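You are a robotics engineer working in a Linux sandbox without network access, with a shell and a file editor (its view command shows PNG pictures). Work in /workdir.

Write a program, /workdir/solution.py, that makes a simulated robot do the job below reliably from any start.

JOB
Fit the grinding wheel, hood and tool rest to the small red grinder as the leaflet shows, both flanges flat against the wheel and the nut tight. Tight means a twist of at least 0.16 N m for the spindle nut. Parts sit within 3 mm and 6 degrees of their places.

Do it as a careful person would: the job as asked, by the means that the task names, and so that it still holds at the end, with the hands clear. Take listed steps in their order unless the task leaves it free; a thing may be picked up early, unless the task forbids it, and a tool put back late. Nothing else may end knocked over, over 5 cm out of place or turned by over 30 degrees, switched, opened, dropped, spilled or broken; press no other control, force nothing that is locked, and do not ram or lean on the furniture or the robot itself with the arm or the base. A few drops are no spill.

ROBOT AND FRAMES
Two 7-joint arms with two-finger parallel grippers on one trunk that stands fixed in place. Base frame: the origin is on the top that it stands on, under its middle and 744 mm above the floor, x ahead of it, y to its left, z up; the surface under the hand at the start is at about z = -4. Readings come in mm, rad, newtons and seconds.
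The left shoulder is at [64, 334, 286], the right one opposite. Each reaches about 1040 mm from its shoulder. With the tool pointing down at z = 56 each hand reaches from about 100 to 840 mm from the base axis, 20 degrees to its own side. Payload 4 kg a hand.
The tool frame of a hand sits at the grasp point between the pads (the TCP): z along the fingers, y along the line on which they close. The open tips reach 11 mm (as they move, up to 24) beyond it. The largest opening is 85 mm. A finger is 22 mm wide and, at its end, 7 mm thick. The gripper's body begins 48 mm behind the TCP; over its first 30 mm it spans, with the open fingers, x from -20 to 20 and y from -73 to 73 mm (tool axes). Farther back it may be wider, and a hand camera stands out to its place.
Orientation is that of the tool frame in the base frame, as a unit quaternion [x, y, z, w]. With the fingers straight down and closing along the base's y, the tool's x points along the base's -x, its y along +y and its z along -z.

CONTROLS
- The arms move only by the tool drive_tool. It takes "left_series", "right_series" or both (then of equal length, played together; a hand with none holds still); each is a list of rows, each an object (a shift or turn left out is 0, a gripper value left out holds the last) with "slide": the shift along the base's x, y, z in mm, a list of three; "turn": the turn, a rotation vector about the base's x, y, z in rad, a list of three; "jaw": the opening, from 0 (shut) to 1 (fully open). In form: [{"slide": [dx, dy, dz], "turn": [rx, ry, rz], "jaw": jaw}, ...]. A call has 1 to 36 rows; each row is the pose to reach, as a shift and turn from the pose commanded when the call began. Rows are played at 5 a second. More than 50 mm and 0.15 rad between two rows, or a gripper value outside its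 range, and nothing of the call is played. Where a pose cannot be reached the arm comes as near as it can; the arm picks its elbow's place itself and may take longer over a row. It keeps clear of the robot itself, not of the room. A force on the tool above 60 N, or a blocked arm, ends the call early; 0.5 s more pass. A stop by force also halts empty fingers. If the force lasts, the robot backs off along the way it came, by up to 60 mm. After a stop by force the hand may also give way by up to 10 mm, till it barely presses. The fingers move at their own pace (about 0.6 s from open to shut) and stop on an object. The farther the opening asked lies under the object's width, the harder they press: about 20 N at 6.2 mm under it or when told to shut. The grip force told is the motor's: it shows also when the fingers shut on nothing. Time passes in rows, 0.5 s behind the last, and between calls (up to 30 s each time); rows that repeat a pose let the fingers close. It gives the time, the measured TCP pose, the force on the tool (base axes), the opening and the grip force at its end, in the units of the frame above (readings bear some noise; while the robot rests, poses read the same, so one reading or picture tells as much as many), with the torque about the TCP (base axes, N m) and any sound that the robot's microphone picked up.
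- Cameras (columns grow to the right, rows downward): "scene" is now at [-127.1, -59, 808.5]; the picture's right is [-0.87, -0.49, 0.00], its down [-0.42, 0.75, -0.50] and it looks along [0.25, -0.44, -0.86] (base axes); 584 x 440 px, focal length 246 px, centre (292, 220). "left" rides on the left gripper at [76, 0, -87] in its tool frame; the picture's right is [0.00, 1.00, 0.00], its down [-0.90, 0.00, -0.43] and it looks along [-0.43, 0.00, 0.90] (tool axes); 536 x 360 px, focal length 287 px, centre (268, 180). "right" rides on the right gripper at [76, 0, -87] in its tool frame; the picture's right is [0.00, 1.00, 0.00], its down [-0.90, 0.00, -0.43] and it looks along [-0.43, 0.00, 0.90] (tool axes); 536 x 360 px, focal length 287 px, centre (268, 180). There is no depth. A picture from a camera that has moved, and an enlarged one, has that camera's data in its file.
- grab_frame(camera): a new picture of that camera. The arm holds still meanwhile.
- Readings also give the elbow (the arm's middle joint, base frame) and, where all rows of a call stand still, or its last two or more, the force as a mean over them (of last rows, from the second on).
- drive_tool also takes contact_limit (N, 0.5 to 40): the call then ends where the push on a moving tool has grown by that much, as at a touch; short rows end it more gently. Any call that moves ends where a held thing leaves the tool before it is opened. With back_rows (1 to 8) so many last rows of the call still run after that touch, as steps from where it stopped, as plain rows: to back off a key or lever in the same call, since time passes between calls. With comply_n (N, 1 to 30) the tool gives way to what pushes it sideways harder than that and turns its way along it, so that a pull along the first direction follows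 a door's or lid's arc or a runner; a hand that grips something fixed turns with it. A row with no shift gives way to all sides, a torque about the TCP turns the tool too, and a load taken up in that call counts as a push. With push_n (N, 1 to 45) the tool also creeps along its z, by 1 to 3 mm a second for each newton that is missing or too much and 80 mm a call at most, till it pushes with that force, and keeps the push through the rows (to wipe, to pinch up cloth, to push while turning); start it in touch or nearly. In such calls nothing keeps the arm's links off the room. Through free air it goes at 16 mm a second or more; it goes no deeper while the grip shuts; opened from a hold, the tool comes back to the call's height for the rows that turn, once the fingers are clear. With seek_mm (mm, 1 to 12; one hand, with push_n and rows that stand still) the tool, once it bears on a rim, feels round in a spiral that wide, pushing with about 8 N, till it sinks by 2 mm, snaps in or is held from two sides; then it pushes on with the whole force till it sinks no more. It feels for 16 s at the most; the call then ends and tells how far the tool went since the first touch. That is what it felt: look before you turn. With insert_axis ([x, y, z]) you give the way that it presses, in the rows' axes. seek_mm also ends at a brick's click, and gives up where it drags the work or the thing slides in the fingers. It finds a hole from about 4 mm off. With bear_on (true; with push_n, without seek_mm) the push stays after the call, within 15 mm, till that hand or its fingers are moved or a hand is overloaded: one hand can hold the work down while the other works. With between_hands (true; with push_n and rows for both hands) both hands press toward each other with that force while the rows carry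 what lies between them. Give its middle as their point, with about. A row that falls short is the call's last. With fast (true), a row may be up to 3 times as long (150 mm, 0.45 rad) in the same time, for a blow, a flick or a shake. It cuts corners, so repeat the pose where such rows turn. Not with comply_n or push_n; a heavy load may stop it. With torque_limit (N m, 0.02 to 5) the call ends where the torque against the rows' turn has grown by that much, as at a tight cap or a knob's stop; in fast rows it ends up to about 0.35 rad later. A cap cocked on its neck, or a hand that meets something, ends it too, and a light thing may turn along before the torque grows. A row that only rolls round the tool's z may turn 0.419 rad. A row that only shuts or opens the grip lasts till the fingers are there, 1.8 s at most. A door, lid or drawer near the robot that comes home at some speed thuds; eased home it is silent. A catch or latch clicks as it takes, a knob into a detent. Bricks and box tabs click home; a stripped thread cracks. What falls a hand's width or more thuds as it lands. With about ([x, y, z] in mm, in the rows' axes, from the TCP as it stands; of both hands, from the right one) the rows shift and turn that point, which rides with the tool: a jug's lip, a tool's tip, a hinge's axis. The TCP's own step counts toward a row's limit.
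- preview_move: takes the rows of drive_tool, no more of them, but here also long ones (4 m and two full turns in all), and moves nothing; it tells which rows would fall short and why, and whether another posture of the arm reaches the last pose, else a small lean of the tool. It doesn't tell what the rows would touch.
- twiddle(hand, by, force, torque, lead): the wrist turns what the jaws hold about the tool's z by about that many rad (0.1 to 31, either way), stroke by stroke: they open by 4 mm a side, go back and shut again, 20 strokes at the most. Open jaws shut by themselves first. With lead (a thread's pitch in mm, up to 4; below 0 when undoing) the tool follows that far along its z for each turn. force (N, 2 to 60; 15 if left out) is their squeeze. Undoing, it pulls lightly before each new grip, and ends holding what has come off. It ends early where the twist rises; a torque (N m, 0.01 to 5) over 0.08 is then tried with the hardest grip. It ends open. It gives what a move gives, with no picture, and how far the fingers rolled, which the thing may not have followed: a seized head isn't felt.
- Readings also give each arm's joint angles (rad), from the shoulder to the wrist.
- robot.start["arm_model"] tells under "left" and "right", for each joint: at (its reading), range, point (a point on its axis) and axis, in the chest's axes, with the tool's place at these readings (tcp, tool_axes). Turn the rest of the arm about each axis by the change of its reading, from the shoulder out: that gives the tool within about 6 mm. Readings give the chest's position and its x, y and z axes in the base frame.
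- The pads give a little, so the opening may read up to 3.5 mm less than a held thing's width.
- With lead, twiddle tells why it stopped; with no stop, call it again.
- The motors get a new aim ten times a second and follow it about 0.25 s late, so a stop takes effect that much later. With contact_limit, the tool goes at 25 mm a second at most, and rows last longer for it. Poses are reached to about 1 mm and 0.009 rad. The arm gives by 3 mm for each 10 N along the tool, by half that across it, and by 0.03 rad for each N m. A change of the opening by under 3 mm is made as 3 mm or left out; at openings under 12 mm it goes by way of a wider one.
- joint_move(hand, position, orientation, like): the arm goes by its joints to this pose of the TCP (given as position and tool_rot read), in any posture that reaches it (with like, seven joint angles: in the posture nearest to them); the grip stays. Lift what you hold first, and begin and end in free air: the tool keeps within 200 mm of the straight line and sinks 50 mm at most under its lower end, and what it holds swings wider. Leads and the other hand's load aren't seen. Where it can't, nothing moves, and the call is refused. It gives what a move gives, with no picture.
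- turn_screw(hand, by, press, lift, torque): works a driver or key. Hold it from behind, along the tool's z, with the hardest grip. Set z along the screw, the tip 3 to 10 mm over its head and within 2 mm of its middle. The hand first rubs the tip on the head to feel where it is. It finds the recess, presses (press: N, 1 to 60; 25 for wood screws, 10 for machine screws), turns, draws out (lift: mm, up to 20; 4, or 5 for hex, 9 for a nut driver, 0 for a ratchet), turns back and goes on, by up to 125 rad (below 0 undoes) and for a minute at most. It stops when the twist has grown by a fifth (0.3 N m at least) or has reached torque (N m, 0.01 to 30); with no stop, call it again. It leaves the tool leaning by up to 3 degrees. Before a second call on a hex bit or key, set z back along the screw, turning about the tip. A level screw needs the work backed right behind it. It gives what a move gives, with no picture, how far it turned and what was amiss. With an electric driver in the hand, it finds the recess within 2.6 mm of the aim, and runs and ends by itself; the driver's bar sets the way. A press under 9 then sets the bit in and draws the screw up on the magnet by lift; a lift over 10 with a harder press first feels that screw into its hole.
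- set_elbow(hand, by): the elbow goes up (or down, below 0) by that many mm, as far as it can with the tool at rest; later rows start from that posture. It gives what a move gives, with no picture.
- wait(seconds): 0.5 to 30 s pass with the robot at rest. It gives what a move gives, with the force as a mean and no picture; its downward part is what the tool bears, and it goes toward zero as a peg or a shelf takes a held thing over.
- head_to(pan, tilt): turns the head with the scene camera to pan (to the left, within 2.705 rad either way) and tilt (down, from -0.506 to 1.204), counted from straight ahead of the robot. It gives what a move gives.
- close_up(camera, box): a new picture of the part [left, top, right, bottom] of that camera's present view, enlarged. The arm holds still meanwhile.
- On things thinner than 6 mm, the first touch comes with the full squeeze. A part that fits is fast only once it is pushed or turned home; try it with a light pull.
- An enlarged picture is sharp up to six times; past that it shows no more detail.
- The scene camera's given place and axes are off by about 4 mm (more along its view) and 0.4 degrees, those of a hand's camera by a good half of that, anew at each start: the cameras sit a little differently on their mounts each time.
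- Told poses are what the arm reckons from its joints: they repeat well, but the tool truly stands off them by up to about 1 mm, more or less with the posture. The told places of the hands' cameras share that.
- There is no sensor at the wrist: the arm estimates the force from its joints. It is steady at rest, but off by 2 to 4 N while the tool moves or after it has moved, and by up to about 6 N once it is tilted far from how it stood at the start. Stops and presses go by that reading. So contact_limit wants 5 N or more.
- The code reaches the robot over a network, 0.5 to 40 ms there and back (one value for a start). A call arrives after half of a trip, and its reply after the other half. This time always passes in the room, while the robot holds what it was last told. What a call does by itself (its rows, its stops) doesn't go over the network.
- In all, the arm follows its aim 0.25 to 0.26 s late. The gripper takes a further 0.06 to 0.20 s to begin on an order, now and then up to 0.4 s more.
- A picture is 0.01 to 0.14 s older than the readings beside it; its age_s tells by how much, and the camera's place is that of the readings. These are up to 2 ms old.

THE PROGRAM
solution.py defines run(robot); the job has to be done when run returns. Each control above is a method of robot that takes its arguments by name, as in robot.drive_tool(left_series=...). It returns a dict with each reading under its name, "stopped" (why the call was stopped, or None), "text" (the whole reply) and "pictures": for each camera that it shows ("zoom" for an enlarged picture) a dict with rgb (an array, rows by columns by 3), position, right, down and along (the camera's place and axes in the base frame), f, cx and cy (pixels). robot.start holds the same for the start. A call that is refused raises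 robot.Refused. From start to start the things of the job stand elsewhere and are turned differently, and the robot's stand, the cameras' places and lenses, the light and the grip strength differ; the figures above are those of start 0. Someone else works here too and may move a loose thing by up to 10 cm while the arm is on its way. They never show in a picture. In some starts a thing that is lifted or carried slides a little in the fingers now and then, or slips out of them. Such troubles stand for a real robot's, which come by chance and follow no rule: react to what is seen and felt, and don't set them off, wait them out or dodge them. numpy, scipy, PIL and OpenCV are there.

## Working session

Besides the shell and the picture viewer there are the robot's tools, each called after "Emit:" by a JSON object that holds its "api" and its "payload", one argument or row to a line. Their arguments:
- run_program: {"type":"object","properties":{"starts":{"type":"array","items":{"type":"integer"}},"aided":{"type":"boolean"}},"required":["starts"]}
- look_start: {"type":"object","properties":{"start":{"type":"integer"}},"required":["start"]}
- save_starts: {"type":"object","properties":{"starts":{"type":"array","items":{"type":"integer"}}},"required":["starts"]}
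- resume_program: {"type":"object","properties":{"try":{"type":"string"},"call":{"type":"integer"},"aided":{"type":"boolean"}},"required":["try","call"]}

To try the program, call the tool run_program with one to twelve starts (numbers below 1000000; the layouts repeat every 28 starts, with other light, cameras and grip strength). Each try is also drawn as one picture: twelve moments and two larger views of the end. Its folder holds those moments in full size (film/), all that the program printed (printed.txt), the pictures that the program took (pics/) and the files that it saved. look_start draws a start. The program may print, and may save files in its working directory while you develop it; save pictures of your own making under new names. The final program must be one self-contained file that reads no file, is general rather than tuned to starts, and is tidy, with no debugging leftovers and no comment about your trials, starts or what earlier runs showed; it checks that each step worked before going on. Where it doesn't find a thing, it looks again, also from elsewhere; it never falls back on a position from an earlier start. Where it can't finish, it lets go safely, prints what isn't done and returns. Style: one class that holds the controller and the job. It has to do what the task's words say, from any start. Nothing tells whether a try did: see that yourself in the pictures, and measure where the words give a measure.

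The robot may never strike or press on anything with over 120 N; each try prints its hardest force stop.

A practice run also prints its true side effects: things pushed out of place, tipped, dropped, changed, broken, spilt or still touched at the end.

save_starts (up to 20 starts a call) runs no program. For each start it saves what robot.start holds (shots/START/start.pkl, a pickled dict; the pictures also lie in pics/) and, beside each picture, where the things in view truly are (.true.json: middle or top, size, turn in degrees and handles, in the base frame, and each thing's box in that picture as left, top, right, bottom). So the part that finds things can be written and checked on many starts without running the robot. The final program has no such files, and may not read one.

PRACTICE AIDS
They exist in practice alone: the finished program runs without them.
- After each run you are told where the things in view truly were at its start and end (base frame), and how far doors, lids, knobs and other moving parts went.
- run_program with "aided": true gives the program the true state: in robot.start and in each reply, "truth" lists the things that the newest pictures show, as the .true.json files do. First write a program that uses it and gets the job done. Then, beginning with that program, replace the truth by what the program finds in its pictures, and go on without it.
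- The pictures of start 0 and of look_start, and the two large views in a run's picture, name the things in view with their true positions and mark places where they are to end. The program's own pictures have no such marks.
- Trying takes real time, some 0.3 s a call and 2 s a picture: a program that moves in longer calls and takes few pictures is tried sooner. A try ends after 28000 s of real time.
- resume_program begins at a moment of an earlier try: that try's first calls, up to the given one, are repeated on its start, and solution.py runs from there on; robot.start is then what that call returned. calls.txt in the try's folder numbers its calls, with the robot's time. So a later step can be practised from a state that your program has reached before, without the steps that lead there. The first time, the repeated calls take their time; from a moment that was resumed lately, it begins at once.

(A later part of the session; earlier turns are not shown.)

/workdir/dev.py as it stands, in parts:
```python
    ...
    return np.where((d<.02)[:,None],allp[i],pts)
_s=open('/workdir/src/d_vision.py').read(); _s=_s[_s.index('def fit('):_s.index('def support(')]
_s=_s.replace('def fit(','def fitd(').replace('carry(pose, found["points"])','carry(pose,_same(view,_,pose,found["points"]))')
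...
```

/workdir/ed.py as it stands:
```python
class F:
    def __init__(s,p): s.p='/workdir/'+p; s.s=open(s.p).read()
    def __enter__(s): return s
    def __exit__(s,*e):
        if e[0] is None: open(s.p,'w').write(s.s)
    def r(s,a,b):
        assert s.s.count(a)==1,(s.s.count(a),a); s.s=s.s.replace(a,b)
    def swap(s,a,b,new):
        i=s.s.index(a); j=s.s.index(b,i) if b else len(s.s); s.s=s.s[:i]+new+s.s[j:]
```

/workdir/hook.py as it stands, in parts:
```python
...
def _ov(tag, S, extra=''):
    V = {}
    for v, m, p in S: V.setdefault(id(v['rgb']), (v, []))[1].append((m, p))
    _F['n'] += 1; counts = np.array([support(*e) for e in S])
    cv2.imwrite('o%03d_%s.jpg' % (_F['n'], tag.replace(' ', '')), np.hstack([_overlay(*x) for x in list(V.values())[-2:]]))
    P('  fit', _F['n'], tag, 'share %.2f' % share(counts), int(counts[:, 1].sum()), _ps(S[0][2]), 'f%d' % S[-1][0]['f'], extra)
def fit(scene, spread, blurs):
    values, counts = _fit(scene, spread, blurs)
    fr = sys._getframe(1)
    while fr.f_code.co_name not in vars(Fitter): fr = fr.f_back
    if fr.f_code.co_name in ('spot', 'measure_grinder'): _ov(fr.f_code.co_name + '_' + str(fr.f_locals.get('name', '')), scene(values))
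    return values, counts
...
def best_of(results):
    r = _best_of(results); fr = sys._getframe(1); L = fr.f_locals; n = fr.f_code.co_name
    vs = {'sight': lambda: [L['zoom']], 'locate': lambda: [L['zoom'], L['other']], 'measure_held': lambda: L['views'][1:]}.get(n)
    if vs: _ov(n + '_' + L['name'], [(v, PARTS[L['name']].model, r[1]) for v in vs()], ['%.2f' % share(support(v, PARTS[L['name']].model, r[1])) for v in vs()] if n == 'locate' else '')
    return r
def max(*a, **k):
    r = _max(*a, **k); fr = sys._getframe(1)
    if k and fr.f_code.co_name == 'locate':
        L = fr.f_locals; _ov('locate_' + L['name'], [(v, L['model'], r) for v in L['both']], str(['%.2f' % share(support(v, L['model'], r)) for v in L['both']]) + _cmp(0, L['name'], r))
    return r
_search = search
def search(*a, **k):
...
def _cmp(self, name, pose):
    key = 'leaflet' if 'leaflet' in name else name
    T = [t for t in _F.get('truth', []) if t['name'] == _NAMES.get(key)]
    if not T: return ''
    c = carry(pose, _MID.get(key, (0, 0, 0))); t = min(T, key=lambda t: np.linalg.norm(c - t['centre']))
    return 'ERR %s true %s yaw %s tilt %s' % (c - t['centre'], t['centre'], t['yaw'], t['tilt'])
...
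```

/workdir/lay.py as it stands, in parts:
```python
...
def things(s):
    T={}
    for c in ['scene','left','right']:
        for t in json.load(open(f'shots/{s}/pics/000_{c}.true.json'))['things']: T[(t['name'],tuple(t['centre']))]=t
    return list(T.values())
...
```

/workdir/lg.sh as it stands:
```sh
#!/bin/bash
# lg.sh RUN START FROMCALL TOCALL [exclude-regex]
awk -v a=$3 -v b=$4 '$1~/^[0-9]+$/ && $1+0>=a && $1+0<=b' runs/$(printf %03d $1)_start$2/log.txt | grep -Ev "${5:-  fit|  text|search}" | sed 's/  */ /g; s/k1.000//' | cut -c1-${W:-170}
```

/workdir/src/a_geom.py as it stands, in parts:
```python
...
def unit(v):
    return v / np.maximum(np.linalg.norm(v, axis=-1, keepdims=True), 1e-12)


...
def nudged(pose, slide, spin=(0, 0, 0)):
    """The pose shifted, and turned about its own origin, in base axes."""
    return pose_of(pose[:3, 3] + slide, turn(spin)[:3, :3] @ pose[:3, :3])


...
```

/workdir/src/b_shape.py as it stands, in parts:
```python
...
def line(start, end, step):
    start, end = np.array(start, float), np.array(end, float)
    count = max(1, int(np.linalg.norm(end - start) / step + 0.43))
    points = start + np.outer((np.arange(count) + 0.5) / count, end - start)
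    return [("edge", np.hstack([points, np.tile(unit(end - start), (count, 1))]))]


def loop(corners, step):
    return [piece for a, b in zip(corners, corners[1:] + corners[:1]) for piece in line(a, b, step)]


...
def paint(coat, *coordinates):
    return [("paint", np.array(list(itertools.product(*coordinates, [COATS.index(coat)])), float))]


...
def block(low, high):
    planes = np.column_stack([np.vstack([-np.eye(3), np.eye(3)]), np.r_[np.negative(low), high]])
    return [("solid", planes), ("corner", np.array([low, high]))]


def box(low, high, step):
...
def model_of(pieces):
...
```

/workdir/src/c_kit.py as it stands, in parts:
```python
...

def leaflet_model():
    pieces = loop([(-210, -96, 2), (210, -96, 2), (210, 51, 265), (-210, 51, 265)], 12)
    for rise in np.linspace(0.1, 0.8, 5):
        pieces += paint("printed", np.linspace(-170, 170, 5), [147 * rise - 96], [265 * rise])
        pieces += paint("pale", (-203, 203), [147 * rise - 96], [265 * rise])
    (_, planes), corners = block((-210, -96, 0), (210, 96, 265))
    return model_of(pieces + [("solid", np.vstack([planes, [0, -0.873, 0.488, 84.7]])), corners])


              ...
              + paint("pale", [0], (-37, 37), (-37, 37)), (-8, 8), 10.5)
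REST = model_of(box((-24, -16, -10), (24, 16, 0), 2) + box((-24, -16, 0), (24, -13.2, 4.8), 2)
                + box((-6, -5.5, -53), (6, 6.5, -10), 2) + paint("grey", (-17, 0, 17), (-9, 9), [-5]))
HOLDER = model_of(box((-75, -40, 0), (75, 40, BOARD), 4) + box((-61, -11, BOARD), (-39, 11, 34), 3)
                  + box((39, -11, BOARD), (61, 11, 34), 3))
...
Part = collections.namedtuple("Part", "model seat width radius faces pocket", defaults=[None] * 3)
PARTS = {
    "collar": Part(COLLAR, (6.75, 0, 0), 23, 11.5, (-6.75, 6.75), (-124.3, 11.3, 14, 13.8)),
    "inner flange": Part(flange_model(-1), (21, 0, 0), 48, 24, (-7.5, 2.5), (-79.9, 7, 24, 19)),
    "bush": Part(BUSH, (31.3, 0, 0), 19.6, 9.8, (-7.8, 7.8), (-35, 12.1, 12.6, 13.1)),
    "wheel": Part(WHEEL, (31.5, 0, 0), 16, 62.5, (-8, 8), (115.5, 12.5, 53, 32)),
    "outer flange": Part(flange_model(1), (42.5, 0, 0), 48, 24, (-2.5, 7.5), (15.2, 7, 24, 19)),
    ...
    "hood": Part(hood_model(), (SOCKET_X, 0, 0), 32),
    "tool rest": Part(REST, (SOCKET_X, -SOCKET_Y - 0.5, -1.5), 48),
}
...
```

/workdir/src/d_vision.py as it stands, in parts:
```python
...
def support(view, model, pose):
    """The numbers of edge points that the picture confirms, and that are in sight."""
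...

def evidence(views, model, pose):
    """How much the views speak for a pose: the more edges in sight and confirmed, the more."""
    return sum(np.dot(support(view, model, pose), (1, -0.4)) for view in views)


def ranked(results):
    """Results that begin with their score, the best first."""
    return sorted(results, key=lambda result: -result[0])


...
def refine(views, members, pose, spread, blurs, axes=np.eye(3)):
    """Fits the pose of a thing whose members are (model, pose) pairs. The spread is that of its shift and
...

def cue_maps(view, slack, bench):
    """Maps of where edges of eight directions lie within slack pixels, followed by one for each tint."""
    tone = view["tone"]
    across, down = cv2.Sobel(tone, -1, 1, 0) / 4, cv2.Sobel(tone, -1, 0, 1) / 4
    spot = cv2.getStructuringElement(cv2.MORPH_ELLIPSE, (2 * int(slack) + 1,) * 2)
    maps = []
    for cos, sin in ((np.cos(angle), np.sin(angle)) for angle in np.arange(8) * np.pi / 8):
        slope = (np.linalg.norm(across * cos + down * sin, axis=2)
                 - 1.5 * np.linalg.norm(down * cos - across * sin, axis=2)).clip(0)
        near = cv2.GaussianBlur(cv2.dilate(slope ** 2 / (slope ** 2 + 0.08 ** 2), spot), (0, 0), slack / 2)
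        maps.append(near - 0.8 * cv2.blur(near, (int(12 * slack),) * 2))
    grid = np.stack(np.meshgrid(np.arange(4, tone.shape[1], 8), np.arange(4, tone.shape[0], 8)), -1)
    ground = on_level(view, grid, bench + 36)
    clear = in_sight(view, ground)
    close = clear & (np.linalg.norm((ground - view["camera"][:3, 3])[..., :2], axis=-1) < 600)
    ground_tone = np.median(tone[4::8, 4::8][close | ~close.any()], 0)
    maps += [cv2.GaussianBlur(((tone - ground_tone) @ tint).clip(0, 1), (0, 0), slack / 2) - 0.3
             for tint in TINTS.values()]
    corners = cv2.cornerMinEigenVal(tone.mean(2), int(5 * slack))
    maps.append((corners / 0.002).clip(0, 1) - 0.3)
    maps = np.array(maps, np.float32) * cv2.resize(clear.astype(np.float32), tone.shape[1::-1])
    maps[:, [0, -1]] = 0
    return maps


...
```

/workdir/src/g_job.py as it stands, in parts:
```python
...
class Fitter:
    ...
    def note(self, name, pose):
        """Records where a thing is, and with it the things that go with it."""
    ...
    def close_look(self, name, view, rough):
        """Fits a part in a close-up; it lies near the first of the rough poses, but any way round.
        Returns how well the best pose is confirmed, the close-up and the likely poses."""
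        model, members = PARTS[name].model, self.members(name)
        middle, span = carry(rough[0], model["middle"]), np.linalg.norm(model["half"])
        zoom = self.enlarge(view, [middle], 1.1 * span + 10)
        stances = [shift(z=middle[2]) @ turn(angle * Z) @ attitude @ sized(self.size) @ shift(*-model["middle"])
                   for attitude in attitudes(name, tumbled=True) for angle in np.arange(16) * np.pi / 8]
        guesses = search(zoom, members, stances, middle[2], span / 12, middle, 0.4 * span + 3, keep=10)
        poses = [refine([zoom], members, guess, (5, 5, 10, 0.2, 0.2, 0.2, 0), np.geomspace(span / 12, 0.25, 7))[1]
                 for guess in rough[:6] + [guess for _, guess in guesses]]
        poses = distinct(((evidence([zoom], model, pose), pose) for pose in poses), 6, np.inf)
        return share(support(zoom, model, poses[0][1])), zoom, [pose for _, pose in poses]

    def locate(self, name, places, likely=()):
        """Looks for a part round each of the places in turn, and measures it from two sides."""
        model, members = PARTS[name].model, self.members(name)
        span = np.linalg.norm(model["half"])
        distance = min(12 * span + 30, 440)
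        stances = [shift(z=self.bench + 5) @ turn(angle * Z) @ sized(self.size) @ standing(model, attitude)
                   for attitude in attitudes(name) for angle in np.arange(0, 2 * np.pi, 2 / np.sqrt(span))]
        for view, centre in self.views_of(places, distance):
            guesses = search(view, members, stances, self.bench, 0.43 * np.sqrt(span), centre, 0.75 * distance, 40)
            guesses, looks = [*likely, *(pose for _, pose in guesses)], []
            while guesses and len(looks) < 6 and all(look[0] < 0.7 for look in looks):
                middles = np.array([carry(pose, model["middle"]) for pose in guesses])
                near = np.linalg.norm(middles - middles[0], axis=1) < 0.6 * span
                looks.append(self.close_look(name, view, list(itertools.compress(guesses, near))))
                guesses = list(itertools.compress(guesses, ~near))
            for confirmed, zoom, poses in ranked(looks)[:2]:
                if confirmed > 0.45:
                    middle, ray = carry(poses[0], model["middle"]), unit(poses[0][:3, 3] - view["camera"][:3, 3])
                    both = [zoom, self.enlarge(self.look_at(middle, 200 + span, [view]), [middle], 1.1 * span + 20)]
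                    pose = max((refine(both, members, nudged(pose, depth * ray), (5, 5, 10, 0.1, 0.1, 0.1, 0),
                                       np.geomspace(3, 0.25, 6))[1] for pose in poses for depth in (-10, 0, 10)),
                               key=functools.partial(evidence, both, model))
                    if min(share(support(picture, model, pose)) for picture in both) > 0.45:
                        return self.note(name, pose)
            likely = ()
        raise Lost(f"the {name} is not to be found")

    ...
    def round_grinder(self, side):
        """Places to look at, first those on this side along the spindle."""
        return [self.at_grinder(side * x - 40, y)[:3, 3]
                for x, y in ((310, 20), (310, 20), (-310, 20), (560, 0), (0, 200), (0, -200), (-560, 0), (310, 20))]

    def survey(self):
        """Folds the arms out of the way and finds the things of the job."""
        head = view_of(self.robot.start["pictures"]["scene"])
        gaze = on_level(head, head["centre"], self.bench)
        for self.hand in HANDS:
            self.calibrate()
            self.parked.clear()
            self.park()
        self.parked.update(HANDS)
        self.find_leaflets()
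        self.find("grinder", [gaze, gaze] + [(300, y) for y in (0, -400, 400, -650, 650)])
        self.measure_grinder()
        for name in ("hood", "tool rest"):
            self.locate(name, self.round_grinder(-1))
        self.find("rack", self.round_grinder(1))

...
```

View /workdir/tmp/m.png

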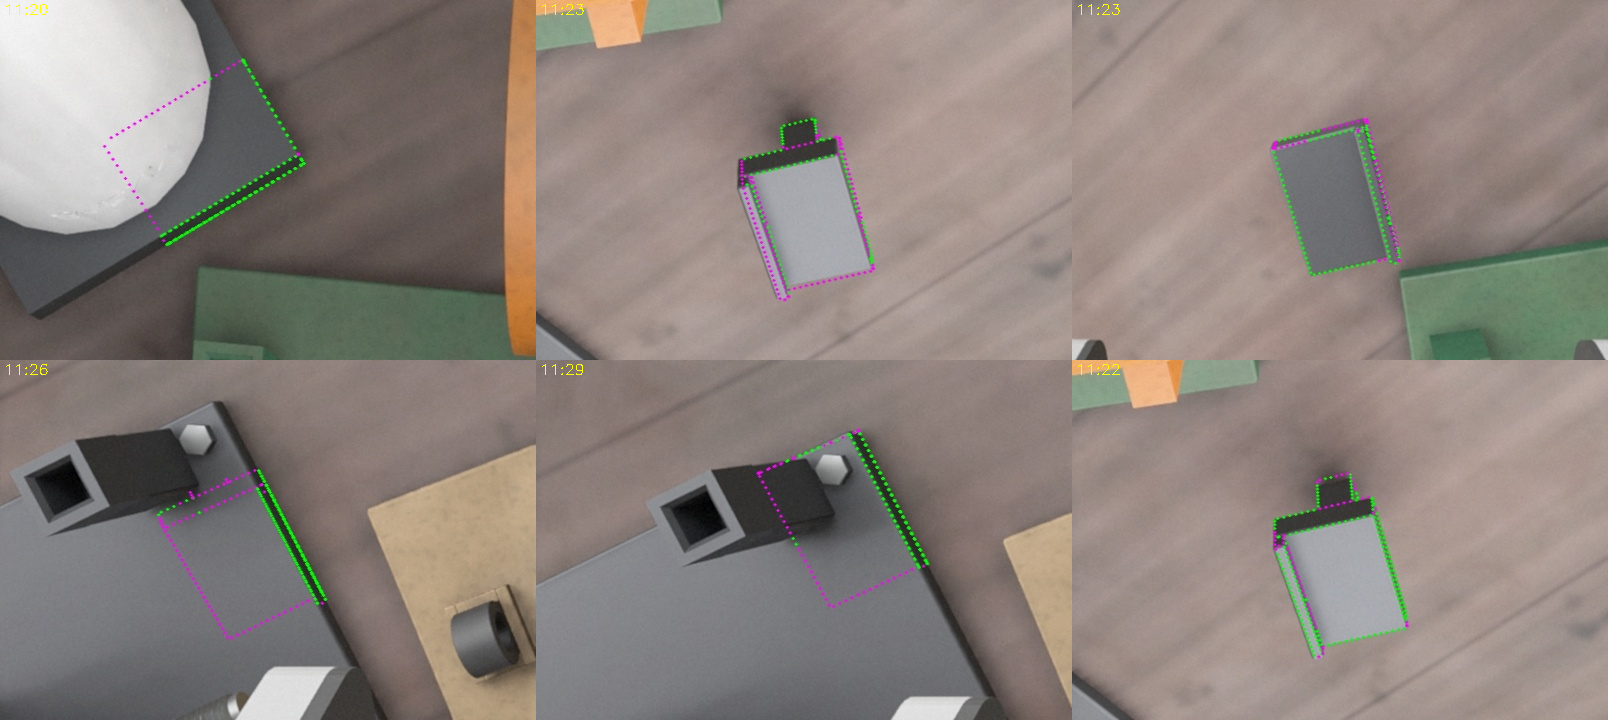

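```bash
cd /workdir && python - <<'E'
from ed import F
with F('src/c_kit.py') as f:
    f.swap('REST = model_of(','HOLDER = ','')
    f.r('def leaflet_model():','''def rest_model():
    profile = [(-16, -10), (16, -10), (16, 0), (-13.2, 0), (-13.2, 4.8), (-16, 4.8)]
    pieces = block((-24, -16, -10), (24, 16, 0)) + block((-24, -16, 0), (24, -13.2, 4.8))
    for x in (-24, 24):
        pieces += loop([(x, *corner) for corner in profile], 2)
    for corner in profile:
        pieces += line((-24, *corner), (24, *corner), 2)
    return model_of(pieces + box((-6, -5.5, -53), (6, 6.5, -9), 2) + paint("grey", (-17, 0, 17), (-9, 9), [-5]))


def leaflet_model():''')
    f.r('Part(REST,','Part(rest_model(),')
with F('src/d_vision.py') as f:
    f.swap('def evidence(','def ranked(','''def evidence(counts):
    """How much speaks for a pose: the more edges are in sight and confirmed, the more."""
    return np.sum(np.dot(counts, (1, -0.4)))


''')
    f.r('def cue_maps(','''def triangulate(views, model, pose):
    """Fits a pose in two views whose rays may miss each other a little.
    Returns the evidence for it, the lesser share that is confirmed, and the pose."""
    skew = unit(np.cross(*(pose[:3, 3] - view["camera"][:3, 3] for view in views)))

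    def scene(trial):
        return [(view, model, nudged(pose, trial[:3] + miss * trial[6] * skew, trial[3:6]))
                for view, miss in zip(views, (1, 0))]

    values, counts = fit(scene, (5, 5, 10, 0.1, 0.1, 0.1, 1), np.geomspace(3, 0.25, 6))
    return evidence(counts), min(map(share, counts)), scene(values)[1][2]


def cue_maps(''')
with F('src/g_job.py') as f:
    f.r("evidence([zoom], model, pose)","evidence(support(zoom, model, pose))")
    f.swap('                    pose = max((refine(both','            likely = ()','''                    _, confirmed, pose = best_of(triangulate(both, model, nudged(pose, depth * ray))
                                                 for pose in poses for depth in (-10, 0, 10))
                    if confirmed > 0.45:
                        return self.note(name, pose)
''')
    f.r('''        for name in ("hood", "tool rest"):
            self.locate(name, self.round_grinder(-1))
''','''        self.locate("hood", self.round_grinder(-1))
        self.locate("tool rest", [self.things["hood"][1][:3, 3], *self.round_grinder(-1)])
''')
with F('hook.py') as f:
    f.swap("def max(*a","_search = search","")
    f.r("'locate': lambda: [L['zoom'], L['other']], ","'locate': lambda: L['both'], ")
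    f.swap("    if vs: _ov(","    return r","""    if vs:
        T = r[-1] @ L['members'][0][1] if n == 'measure_held' else r[-1]
        _ov(n + '_' + L['name'], [(v, PARTS[L['name']].model, T) for v in vs()], 'min %.2f ' % r[1] + _cmp(0, L['name'], T) if n == 'locate' else '')
""")
E
./mk.sh tmp/drop.py
```

```text
1687 solution.py
```

Emit:
{"api": "run_program", "payload": {
  "starts": [11,12],
  "aided": true
}}

```text
start 11: the program ran to its end; ended at 402 s after 282 calls; force stops 1, the hardest at 60 N; side effects: none; picture: runs/027_start11/film.png
truly, at the start (base frame, mm): spacer collar middle [236.0, -33.0, 12.0], turned -9.0 degrees; wheel flange middle [230.0, -74.0, 24.0], turned 171.0 degrees; grinding wheel middle [201.0, -262.0, 61.0], turned -9.0 degrees; wheel flange middle [215.0, -169.0, 24.0], turned -9.0 degrees; tool rest middle [326.0, 397.0, 20.0], turned -29.0 degrees; wheel hood middle [184.0, 452.0, 61.0], turned -125.0 degrees; spindle nut middle [209.0, -209.0, 18.0], turned -9.0 degrees; leaflet middle [539.0, 83.0, 129.0], turned -93.0 degrees; wheel rack middle [218.0, -152.0, 7.0], turned -99.0 degrees; peg holder middle [202.0, 375.0, 8.0], turned -125.0 degrees
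truly, at the end (base frame, mm): 
, in forget
    return self.things.pop(name)[1]
           ~~~~~~~~~~~~~~~^^^^^^
KeyError: 'collar'

start 12: the program ran to its end; ended at 1028 s after 707 calls; force stops 0; side effects: wf nut on the floor; picture: runs/027_start12/film.png
truly, at the start (base frame, mm): spacer collar middle [265.0, 46.0, 20.0], turned -24.0 degrees; wheel flange middle [248.0, 9.0, 32.0], turned 156.0 degrees; reducing bush middle [230.0, -32.0, 19.0], turned -24.0 degrees; grinding wheel middle [170.0, -163.0, 69.0], turned -24.0 degrees; wheel flange middle [209.0, -78.0, 32.0], turned -24.0 degrees; tool rest middle [313.0, 488.0, 38.0], turned -124.0 degrees; wheel hood middle [190.0, 509.0, 69.0], turned -51.0 degrees; spindle nut middle [192.0, -115.0, 25.0], turned -24.0 degrees; leaflet middle [498.0, 151.0, 130.0], turned -93.0 degrees; peg holder middle [269.0, 505.0, 16.0], turned -51.0 degrees; wheel rack middle [216.0, -63.0, 15.0], turned -114.0 degrees; burnt clutch shoe middle [291.0, 682.0, 10.0], turned -82.0 degrees; burnt clutch shoe middle [289.0, 757.0, 10.0], turned -89.0 degrees; relined clutch shoe middle [147.0, 677.0, 9.0], turned -93.0 degrees; relined clutch shoe middle [288.0, 831.0, 9.0], turned -102.0 degrees; relined clutch shoe middle [144.0, 752.0, 9.0], turned -84.0 degrees
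truly, at the end (base frame, mm): spacer collar middle [199.0, 167.0, 95.0], turned -179.0 degrees; grinding wheel middle [200.0, 143.0, 94.0], turned 1.0 degrees; wheel flange middle [200.0, 129.0, 95.0], turned 1.0 degrees; wheel hood middle [190.0, 509.0, 69.0], turned -51.0 degrees; leaflet middle [498.0, 151.0, 130.0], turned -93.0 degrees
309, in forget
    return self.things.pop(name)[1]
           ~~~~~~~~~~~~~~~^^^^^^
KeyError: 'nut'
```

```bash
cd /workdir && W=175 ./lg.sh 27 11 60 999 '  text|travel|  jm|sight|leaflet|note grinder|OFF nut|search|spot' | sed 's/ k0.9[0-9]*//' | head -60
```

```text
 61 86 fit 20 close_tool rest share 0.79 165 [326.1 398.2 41.6] y-29.8 t3.1 f1423 ERR [-0.9 0.5 -1.5] true [326.0, 397.0, 20.0] yaw -29.0 tilt 0
 66 97 fit 21 locate_tool rest share 0.44 354 [325.7 396.9 42. ] y-29.8 t2.3 f686 min 0.79 ERR [-1.1 -0.5 -1.1] true [326.0, 397.0, 20.0] yaw -29.0 tilt 0
 66 97 note tool rest [325.7 396.9 42. ] y-29.8 t2.3 ERR [-1.1 -0.5 -1.1] true [326.0, 397.0, 20.0] yaw -29.0 tilt 0
 72 104 note rack [ 218.4 -152.6 -5. ] y-98.9 t0.0 ERR [ 0.4 -0.6 3.3] true [218.0, -152.0, 7.0] yaw -99.0 tilt 0
 72 104 PLAN collar left final w22 c0.9 tips [-0.6 0. -2.8] z [-0.2 -0. -1. ] x [ 1. 0. -0.2] tilts 11 11
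 87 126 fit 28 measure_held_collar share 0.71 150 [253.8 -13. 89.5] y-94.2 t0.1 f757 
 87 126 held collar [ 0.2 0.1 20.6] ERR [-0.2 -3. 2.5] true [254.0, -10.0, 87.0] yaw -4.0 tilt 90 G [261.5 69.5 89.8] y-94.2 t0.0
 88 129 DROPPED collar 0 [255.7 -8.8 110. ]
 89 129 !! insert the collar has slipped
 97 136 fit 29 close_collar share 0.72 151 [253.5 -2.6 100.9] y-99.4 t1.6 f1122 ERR [-10.5 -4.6 101.9] true [264.0, 2.0, -1.0] yaw 9.0 tilt 0
 102 141 fit 30 locate_collar share 0.11 257 [252.5 -2.8 119. ] y80.7 t1.6 f1024 min 0.12 ERR [-11.5 -4.8 120. ] true [264.0, 2.0, -1.0] yaw 9.0 tilt 0
 107 145 fit 31 close_collar share 0.83 142 [264.2 0.5 -1. ] y-110.7 t91.0 f1423 ERR [ 0.2 -1.5 -0. ] true [264.0, 2.0, -1.0] yaw 9.0 tilt 0
 112 152 fit 32 locate_collar share 0.50 285 [264.1 1.4 -1.5] y-114.2 t90.2 f1022 min 0.76 ERR [ 0.1 -0.6 -0.5] true [264.0, 2.0, -1.0] yaw 9.0 tilt 0
 112 152 note collar [264.1 1.4 -1.5] y-114.2 t90.2 ERR [ 0.1 -0.6 -0.5] true [264.0, 2.0, -1.0] yaw 9.0 tilt 0
 112 152 PLAN collar left final w22 c2.3 tips [ 8.1 0. -7.9] z [-0.7 -0. -0.7] x [ 0.7 0. -0.7] tilts 44 46
 128 185 fit 35 measure_held_collar share 0.44 126 [255.8 -14.7 81.8] y-94.6 t4.8 f819 
 128 185 held collar [-6.1 -0.4 29.8] ERR [ 0.8 -0. -13.3] true [255.0, -15.0, 95.0] yaw 166.0 tilt 143 G [262.2 68.6 89.8] y-94.2 t0.0
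 132 197 push True [-12.6 2.6 8.7] F [-1.9 1.7 1.8] ERR [ 1. 1. -12.8] true [264.0, 74.0, 112.0] yaw 166.0 tilt 146
 137 201 OFF collar 13.0 0.009 [-13. 1.4 -0. ]
 137 201 !! advance the collar is off its seat
 145 210 fit 37 close_collar share 0.46 45 [263. 78. 88.2] y-94.2 t0.3 f1122 ERR [ -4. 12. -13.8] true [267.0, 66.0, 102.0] yaw 170.0 tilt 161
 146 210 fit 38 close_collar share 0.64 152 [337. 58.4 21.3] y175.7 t17.7 f1433 ERR [ 70. -7.6 -80.7] true [267.0, 66.0, 102.0] yaw 170.0 tilt 161
 147 210 fit 39 close_collar share 0.54 84 [327.9 32.6 8.7] y46.5 t1.4 f1423 ERR [ 60.9 -33.4 -93.3] true [267.0, 66.0, 102.0] yaw 170.0 tilt 161
 148 210 fit 40 close_collar share 0.67 139 [320.3 19.8 13.1] y85.6 t12.5 f1423 ERR [ 53.3 -46.2 -88.9] true [267.0, 66.0, 102.0] yaw 170.0 tilt 161
 153 217 fit 41 locate_collar share 0.00 0 [317.6 20.6 -12.9] y171.3 t51.7 f1024 min 0.00 ERR [ 50.6 -45.4 -114.9] true [267.0, 66.0, 102.0] yaw 170.0 tilt 161
 158 221 fit 42 locate_collar share 0.49 141 [342.5 42.5 6.9] y-133.3 t0.5 f1022 min 0.06 ERR [ 75.5 -23.5 -95.1] true [267.0, 66.0, 102.0] yaw 170.0 tilt 161
 163 225 fit 43 close_collar share 0.78 118 [303.4 106.1 5.7] y140.3 t90.9 f1433 ERR [ 36.4 40.1 -96.3] true [267.0, 66.0, 102.0] yaw 170.0 tilt 161
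 168 235 fit 44 locate_collar share 0.79 118 [303.4 106.1 5.7] y138.7 t90.9 f1024 min 0.00 ERR [ 36.4 40.1 -96.3] true [267.0, 66.0, 102.0] yaw 170.0 tilt 161
 173 240 fit 45 close_collar share 0.60 111 [298.4 106.1 1.6] y134.4 t87.0 f1423 ERR [ 31.4 40.1 -100.4] true [267.0, 66.0, 102.0] yaw 170.0 tilt 161
 174 240 fit 46 close_collar share 0.24 55 [295. 123. 11.5] y-85.3 t2.8 f1433 ERR [ 28. 57. -90.5] true [267.0, 66.0, 102.0] yaw 170.0 tilt 161
 175 240 fit 47 close_collar share 0.43 85 [363.2 221.2 14.6] y177.8 t22.4 f1433 ERR [ 96.2 155.2 -87.4] true [267.0, 66.0, 102.0] yaw 170.0 tilt 161
 181 254 fit 48 locate_collar share 0.60 111 [298.7 106.2 1.9] y132.9 t87.2 f1022 min 0.00 ERR [ 31.7 40.2 -100.1] true [267.0, 66.0, 102.0] yaw 170.0 tilt 161
 187 267 fit 49 close_collar share 0.68 151 [346.8 265.4 17.2] y85.5 t9.1 f1433 ERR [ 79.8 199.4 -84.8] true [267.0, 66.0, 102.0] yaw 170.0 tilt 161
 188 267 fit 50 close_collar share 0.60 151 [249.2 381.2 23. ] y144.7 t9.8 f1433 ERR [-17.8 315.2 -79. ] true [267.0, 66.0, 102.0] yaw 170.0 tilt 161
 189 267 fit 51 close_collar share 0.61 150 [316.2 265.4 2.4] y85.7 t9.1 f1433 ERR [ 49.2 199.4 -99.6] true [267.0, 66.0, 102.0] yaw 170.0 tilt 161
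 190 267 fit 52 close_collar share 0.58 111 [240.9 413.9 23.8] y-35.2 t15.7 f1433 ERR [-26.1 347.9 -78.2] true [267.0, 66.0, 102.0] yaw 170.0 tilt 161
 191 267 fit 53 close_collar share 0.71 113 [179.4 327.4 23.5] y-35.8 t15.6 f1423 ERR [-87.6 261.4 -78.5] true [267.0, 66.0, 102.0] yaw 170.0 tilt 161
 196 277 fit 54 locate_collar share 0.13 148 [179.4 328.3 16.9] y144.5 t15.7 f1022 min 0.20 ERR [-87.6 262.3 -85.1] true [267.0, 66.0, 102.0] yaw 170.0 tilt 161
 201 286 fit 55 locate_collar share 0.06 180 [354.6 259.2 -5.4] y85.6 t9.0 f1022 min 0.14 ERR [ 87.6 193.2 -107.4] true [267.0, 66.0, 102.0] yaw 170.0 tilt 161
 206 293 fit 56 close_collar share 0.51 152 [ 75.3 -26.3 11.9] y87.7 t32.5 f1423 ERR [-191.7 -92.3 -90.1] true [267.0, 66.0, 102.0] yaw 170.0 tilt 161
 207 293 fit 57 close_collar share 0.43 152 [ 84.4 -49. 15. ] y-178.2 t10.6 f1433 ERR [-182.6 -115. -87. ] true [267.0, 66.0, 102.0] yaw 170.0 tilt 161
 208 293 fit 58 close_collar share 0.62 152 [197.1 59.6 12.9] y65.3 t0.3 f1433 ERR [-69.9 -6.4 -89.1] true [267.0, 66.0, 102.0] yaw 170.0 tilt 161
 209 293 fit 59 close_collar share 0.58 152 [ 85.8 -97.7 8.1] y179.3 t11.9 f1433 ERR [-181.2 -163.7 -93.9] true [267.0, 66.0, 102.0] yaw 170.0 tilt 161
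 214 304 fit 60 locate_collar share 0.07 221 [185.3 64. 28.7] y-115.1 t0.1 f1024 min 0.07 ERR [-81.7 -2. -73.3] true [267.0, 66.0, 102.0] yaw 170.0 tilt 161
 219 313 fit 61 locate_collar share 0.06 303 [ 76. -99.6 22.5] y94.3 t44.6 f1022 min 0.03 ERR [-191. -165.6 -79.5] true [267.0, 66.0, 102.0] yaw 170.0 tilt 161
 224 318 fit 62 close_collar share 0.51 148 [ 225.5 -123.5 18.4] y78.3 t2.0 f1433 ERR [ -41.5 -189.5 -83.6] true [267.0, 66.0, 102.0] yaw 170.0 tilt 161
 225 318 fit 63 close_collar share 0.60 152 [322.7 47.4 12.5] y-12.6 t0.6 f1433 ERR [ 55.7 -18.6 -89.5] true [267.0, 66.0, 102.0] yaw 170.0 tilt 161
 226 318 fit 64 close_collar share 0.29 22 [338.9 21. -4.7] y-91.6 t39.3 f1433 ERR [ 71.9 -45. -106.7] true [267.0, 66.0, 102.0] yaw 170.0 tilt 161
 227 318 fit 65 close_collar share 0.57 85 [334. 26.6 14.2] y-13.2 t0.5 f1433 ERR [ 67. -39.4 -87.8] true [267.0, 66.0, 102.0] yaw 170.0 tilt 161
 228 318 fit 66 close_collar share 0.40 72 [177.3 27.8 0.7] y-95.4 t43.9 f1423 ERR [ -89.7 -38.2 -101.3] true [267.0, 66.0, 102.0] yaw 170.0 tilt 161
 229 318 fit 67 close_collar share 0.36 150 [297.8 77.1 5.8] y-92.1 t57.4 f1433 ERR [ 30.8 11.1 -96.2] true [267.0, 66.0, 102.0] yaw 170.0 tilt 161
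 234 328 fit 68 locate_collar share 0.05 30 [334.5 54.2 -8. ] y-52.3 t33.7 f1022 min 0.00 ERR [ 67.5 -11.8 -110. ] true [267.0, 66.0, 102.0] yaw 170.0 tilt 161
 239 332 fit 69 locate_collar share 0.41 24 [335.6 33.3 4. ] y-14.0 t1.1 f1022 min 0.00 ERR [ 68.6 -32.7 -98. ] true [267.0, 66.0, 102.0] yaw 170.0 tilt 161
 244 338 fit 70 close_collar share 0.56 152 [368.6 271. 22.2] y85.3 t26.6 f1433 ERR [101.6 205. -79.8] true [267.0, 66.0, 102.0] yaw 170.0 tilt 161
 245 338 fit 71 close_collar share 0.85 108 [595.8 295.5 13.2] y-93.1 t17.5 f1433 ERR [328.8 229.5 -88.8] true [267.0, 66.0, 102.0] yaw 170.0 tilt 161
 250 346 fit 72 locate_collar share 0.46 143 [600.3 294.1 4.4] y85.3 t20.7 f1018 min 0.55 ERR [333.3 228.1 -97.6] true [267.0, 66.0, 102.0] yaw 170.0 tilt 161
 250 346 note collar [600.3 294.1 4.4] y85.3 t20.7 ERR [333.3 228.1 -97.6] true [267.0, 66.0, 102.0] yaw 170.0 tilt 161
 250 346 !! plan neither hand can take the collar to its place
 258 355 fit 73 close_collar share 0.91 101 [601.9 292. 6.4] y86.9 t11.2 f1423 ERR [334.9 226. -95.6] true [267.0, 66.0, 102.0] yaw 170.0 tilt 161
 264 375 fit 74 locate_collar share 0.05 140 [594.3 289.7 -5.7] y-93.1 t11.2 f1022 min 0.02 ERR [ 327.3 223.7 -107.7] true [267.0, 66.0, 102.0] yaw 170.0 tilt 161
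```

```bash
cd /workdir && W=160 ./lg.sh 27 12 60 600 '  text|travel|  jm|sight|leaflet|note grinder|OFF nut|search|  fit|held |push True' | sed 's/ k0.9[0-9]*//' | head -60
```

```text
 61 86 note tool rest [313.2 487.4 60.7] y-124.4 t2.3 ERR [-0.6 -0.3 -0.3] true [313.0, 488.0, 38.0] yaw -124.0 tilt 0
 67 94 note rack [216.7 -62.2 0.6] y-114.5 t0.0 ERR [0.7 0.8 0.9] true [216.0, -63.0, 15.0] yaw -114.0 tilt 0
 67 94 PLAN collar left final w22 c0.7 tips [ 3. 0. -4.] z [ 0. -0. -1.] x [1. 0. 0.] tilts 0 9
 79 118 DROPPED collar 6 [209.7 82.3 153.5]
 111 154 note collar [ 22.1 116.7 10.1] y-97.1 t0.2 ERR [ 0.1 0.7 -0.9] true [22.0, 116.0, 11.0] yaw -7.0 tilt 90
 111 154 PLAN collar right final w22 c0.1 tips [ 3. 0. -8.] z [ 0. -0. -1.] x [1. 0. 0.] tilts 0 0
 141 222 OFF collar 0.1 0.022 [0.1 0.1 0. ]
 141 222 PLAN inner flange right final w46 c0.0 tips [ 0. 0. -8.] z [ 0. -0. -1.] x [1. 0. 0.] tilts 9 9
 152 236 DROPPED inner flange 5 [249.4 6.3 153.5]
 200 296 note inner flange [248.1 6.4 32.1] y-114.3 t0.1 ERR [ 0. -0.4 0.1] true [249.0, 9.0, 32.0] yaw 156.0 tilt 90
 200 296 PLAN inner flange right final w46 c0.0 tips [ 0. 0. -8.] z [ 0. -0. -1.] x [1. 0. 0.] tilts 9 9
 223 334 OFF inner flange 0.5 0.003 [0.4 0.1 0.1]
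 223 334 PLAN bush right final w19 c1.1 tips [ 6. 0. -3.1] z [ 0. -0. -1.] x [1. 0. 0.] tilts 0 9
 235 353 DROPPED bush 2 [229.5 -15.8 153.3]
 250 368 note bush [210.8 -56.1 20.3] y-95.5 t118.0 ERR [-0.2 -0.1 0.3] true [211.0, -56.0, 20.0] yaw 99.0 tilt 29
 250 368 PLAN bush left final w19 c1.5 tips [-0.9 0. -7.5] z [-0.9 -0. -0.5] x [ 0.5 0. -0.9] tilts 4 61
 281 427 OFF bush 1.7 0.004 [ 1.7 0.1 -0.3]
 281 427 PLAN wheel left final w15 c0.0 tips [ 0. 0. 28.7] z [ 0. -0. -1.] x [0. 1. 0.] tilts 0 0
 293 443 DROPPED wheel 3 [196.4 -73.7 211.9]
 308 459 note wheel [ 2.4 -147.3 7.4] y-138.5 t89.7 ERR [-2.6 0.7 -4.6] true [5.0, -148.0, 12.0] yaw -93.0 tilt 176
 308 459 PLAN wheel left REGRASP [ 341.3 -220.2 60.2] y90.0 t0.0  w51 c2.0 tips [10.3 34.5 -7.9] z [-0.7 -0. -0.7] x [ 0.7 0. -0.7] tilts 44 46
 327 508 PLAN wheel left final w15 c0.0 tips [ 0. 0. 28.7] z [ 0. -0. -1.] x [0. 1. 0.] tilts 0 0
 352 558 OFF wheel 9.7 0.066 [ 9.6 0.8 -0.1]
 352 558 !! advance the wheel is off its seat
 365 573 note wheel [201. 135.7 94.7] y-88.8 t7.5 ERR [ 1. -0.3 0.7] true [200.0, 136.0, 94.0] yaw 1.0 tilt 82
 365 573 PLAN wheel left final w15 c0.0 tips [ 0. 0. 28.7] z [ 0. -0. -1.] x [0. 1. 0.] tilts 7 0
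 389 607 OFF wheel 1.3 0.002 [ 0.8 1. -0.1]
 389 607 PLAN outer flange left final w46 c1.0 tips [ 9.4 0. -7.8] z [-0.2 -0. -1. ] x [ 1. 0. -0.2] tilts 11 11
 400 624 DROPPED outer flange 3 [202.8 -88.3 129.9]
 418 643 note outer flange [201.1 -92.8 27.7] y-115.0 t80.1 ERR [-1.2 -0.6 0.4] true [202.0, -93.0, 25.0] yaw -24.0 tilt 159
 418 643 PLAN outer flange left REGRASP [ 21.7 -136. 23.5] y180.0 t0.0  w46 c1.5 tips [-4.5 0. -7.7] z [ 0.5 0. -0.9] x [-0.9 0. -0.5] tilts 41 32
 435 681 PLAN outer flange left final w46 c1.0 tips [ 9.4 0. -7.8] z [-0.2 -0. -1. ] x [ 1. 0. -0.2] tilts 12 11
 458 720 OFF outer flange 1.0 0.007 [ 0.9 -0.2 -0.1]
 458 720 PLAN nut left final w33 c0.1 tips [ 3. 0. -8.] z [ 0. -0. -1.] x [1. 0. 0.] tilts 0 0
 475 738 note nut [ 190.4 -117.5 26.4] y-114.3 t10.5 ERR [-1.6 -0.5 0.4] true [192.0, -117.0, 26.0] yaw -25.0 tilt 100
 475 738 PLAN nut left final w33 c0.0 tips [-1.6 0. -7.8] z [-0.2 -0. -1. ] x [ 1. 0. -0.2] tilts 1 14
 487 761 DROPPED nut 12 [193.8 -60.8 150.7]
 545 821 note nut [405.6 3.4 8.9] y176.4 t2.7 ERR [1407.6 738.4 732.9] true [-1002.0, -735.0, -724.0] yaw -98.0 tilt 90
 545 821 !! plan neither hand can take the nut to its place
 562 838 note nut [414.6 168.4 20.8] y-3.0 t1.1 ERR [1416.6 903.4 744.8] true [-1002.0, -735.0, -724.0] yaw -98.0 tilt 90
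 562 838 PLAN nut left final w33 c1.0 tips [11. 0. -8.] z [ 0. -0. -1.] x [1. 0. 0.] tilts 1 9
 600 886 note nut [282.7 138.1 16.6] y-179.4 t2.5 ERR [1284.7 873.1 740.6] true [-1002.0, -735.0, -724.0] yaw -98.0 tilt 90
 600 886 !! plan neither hand can take the nut to its place
```

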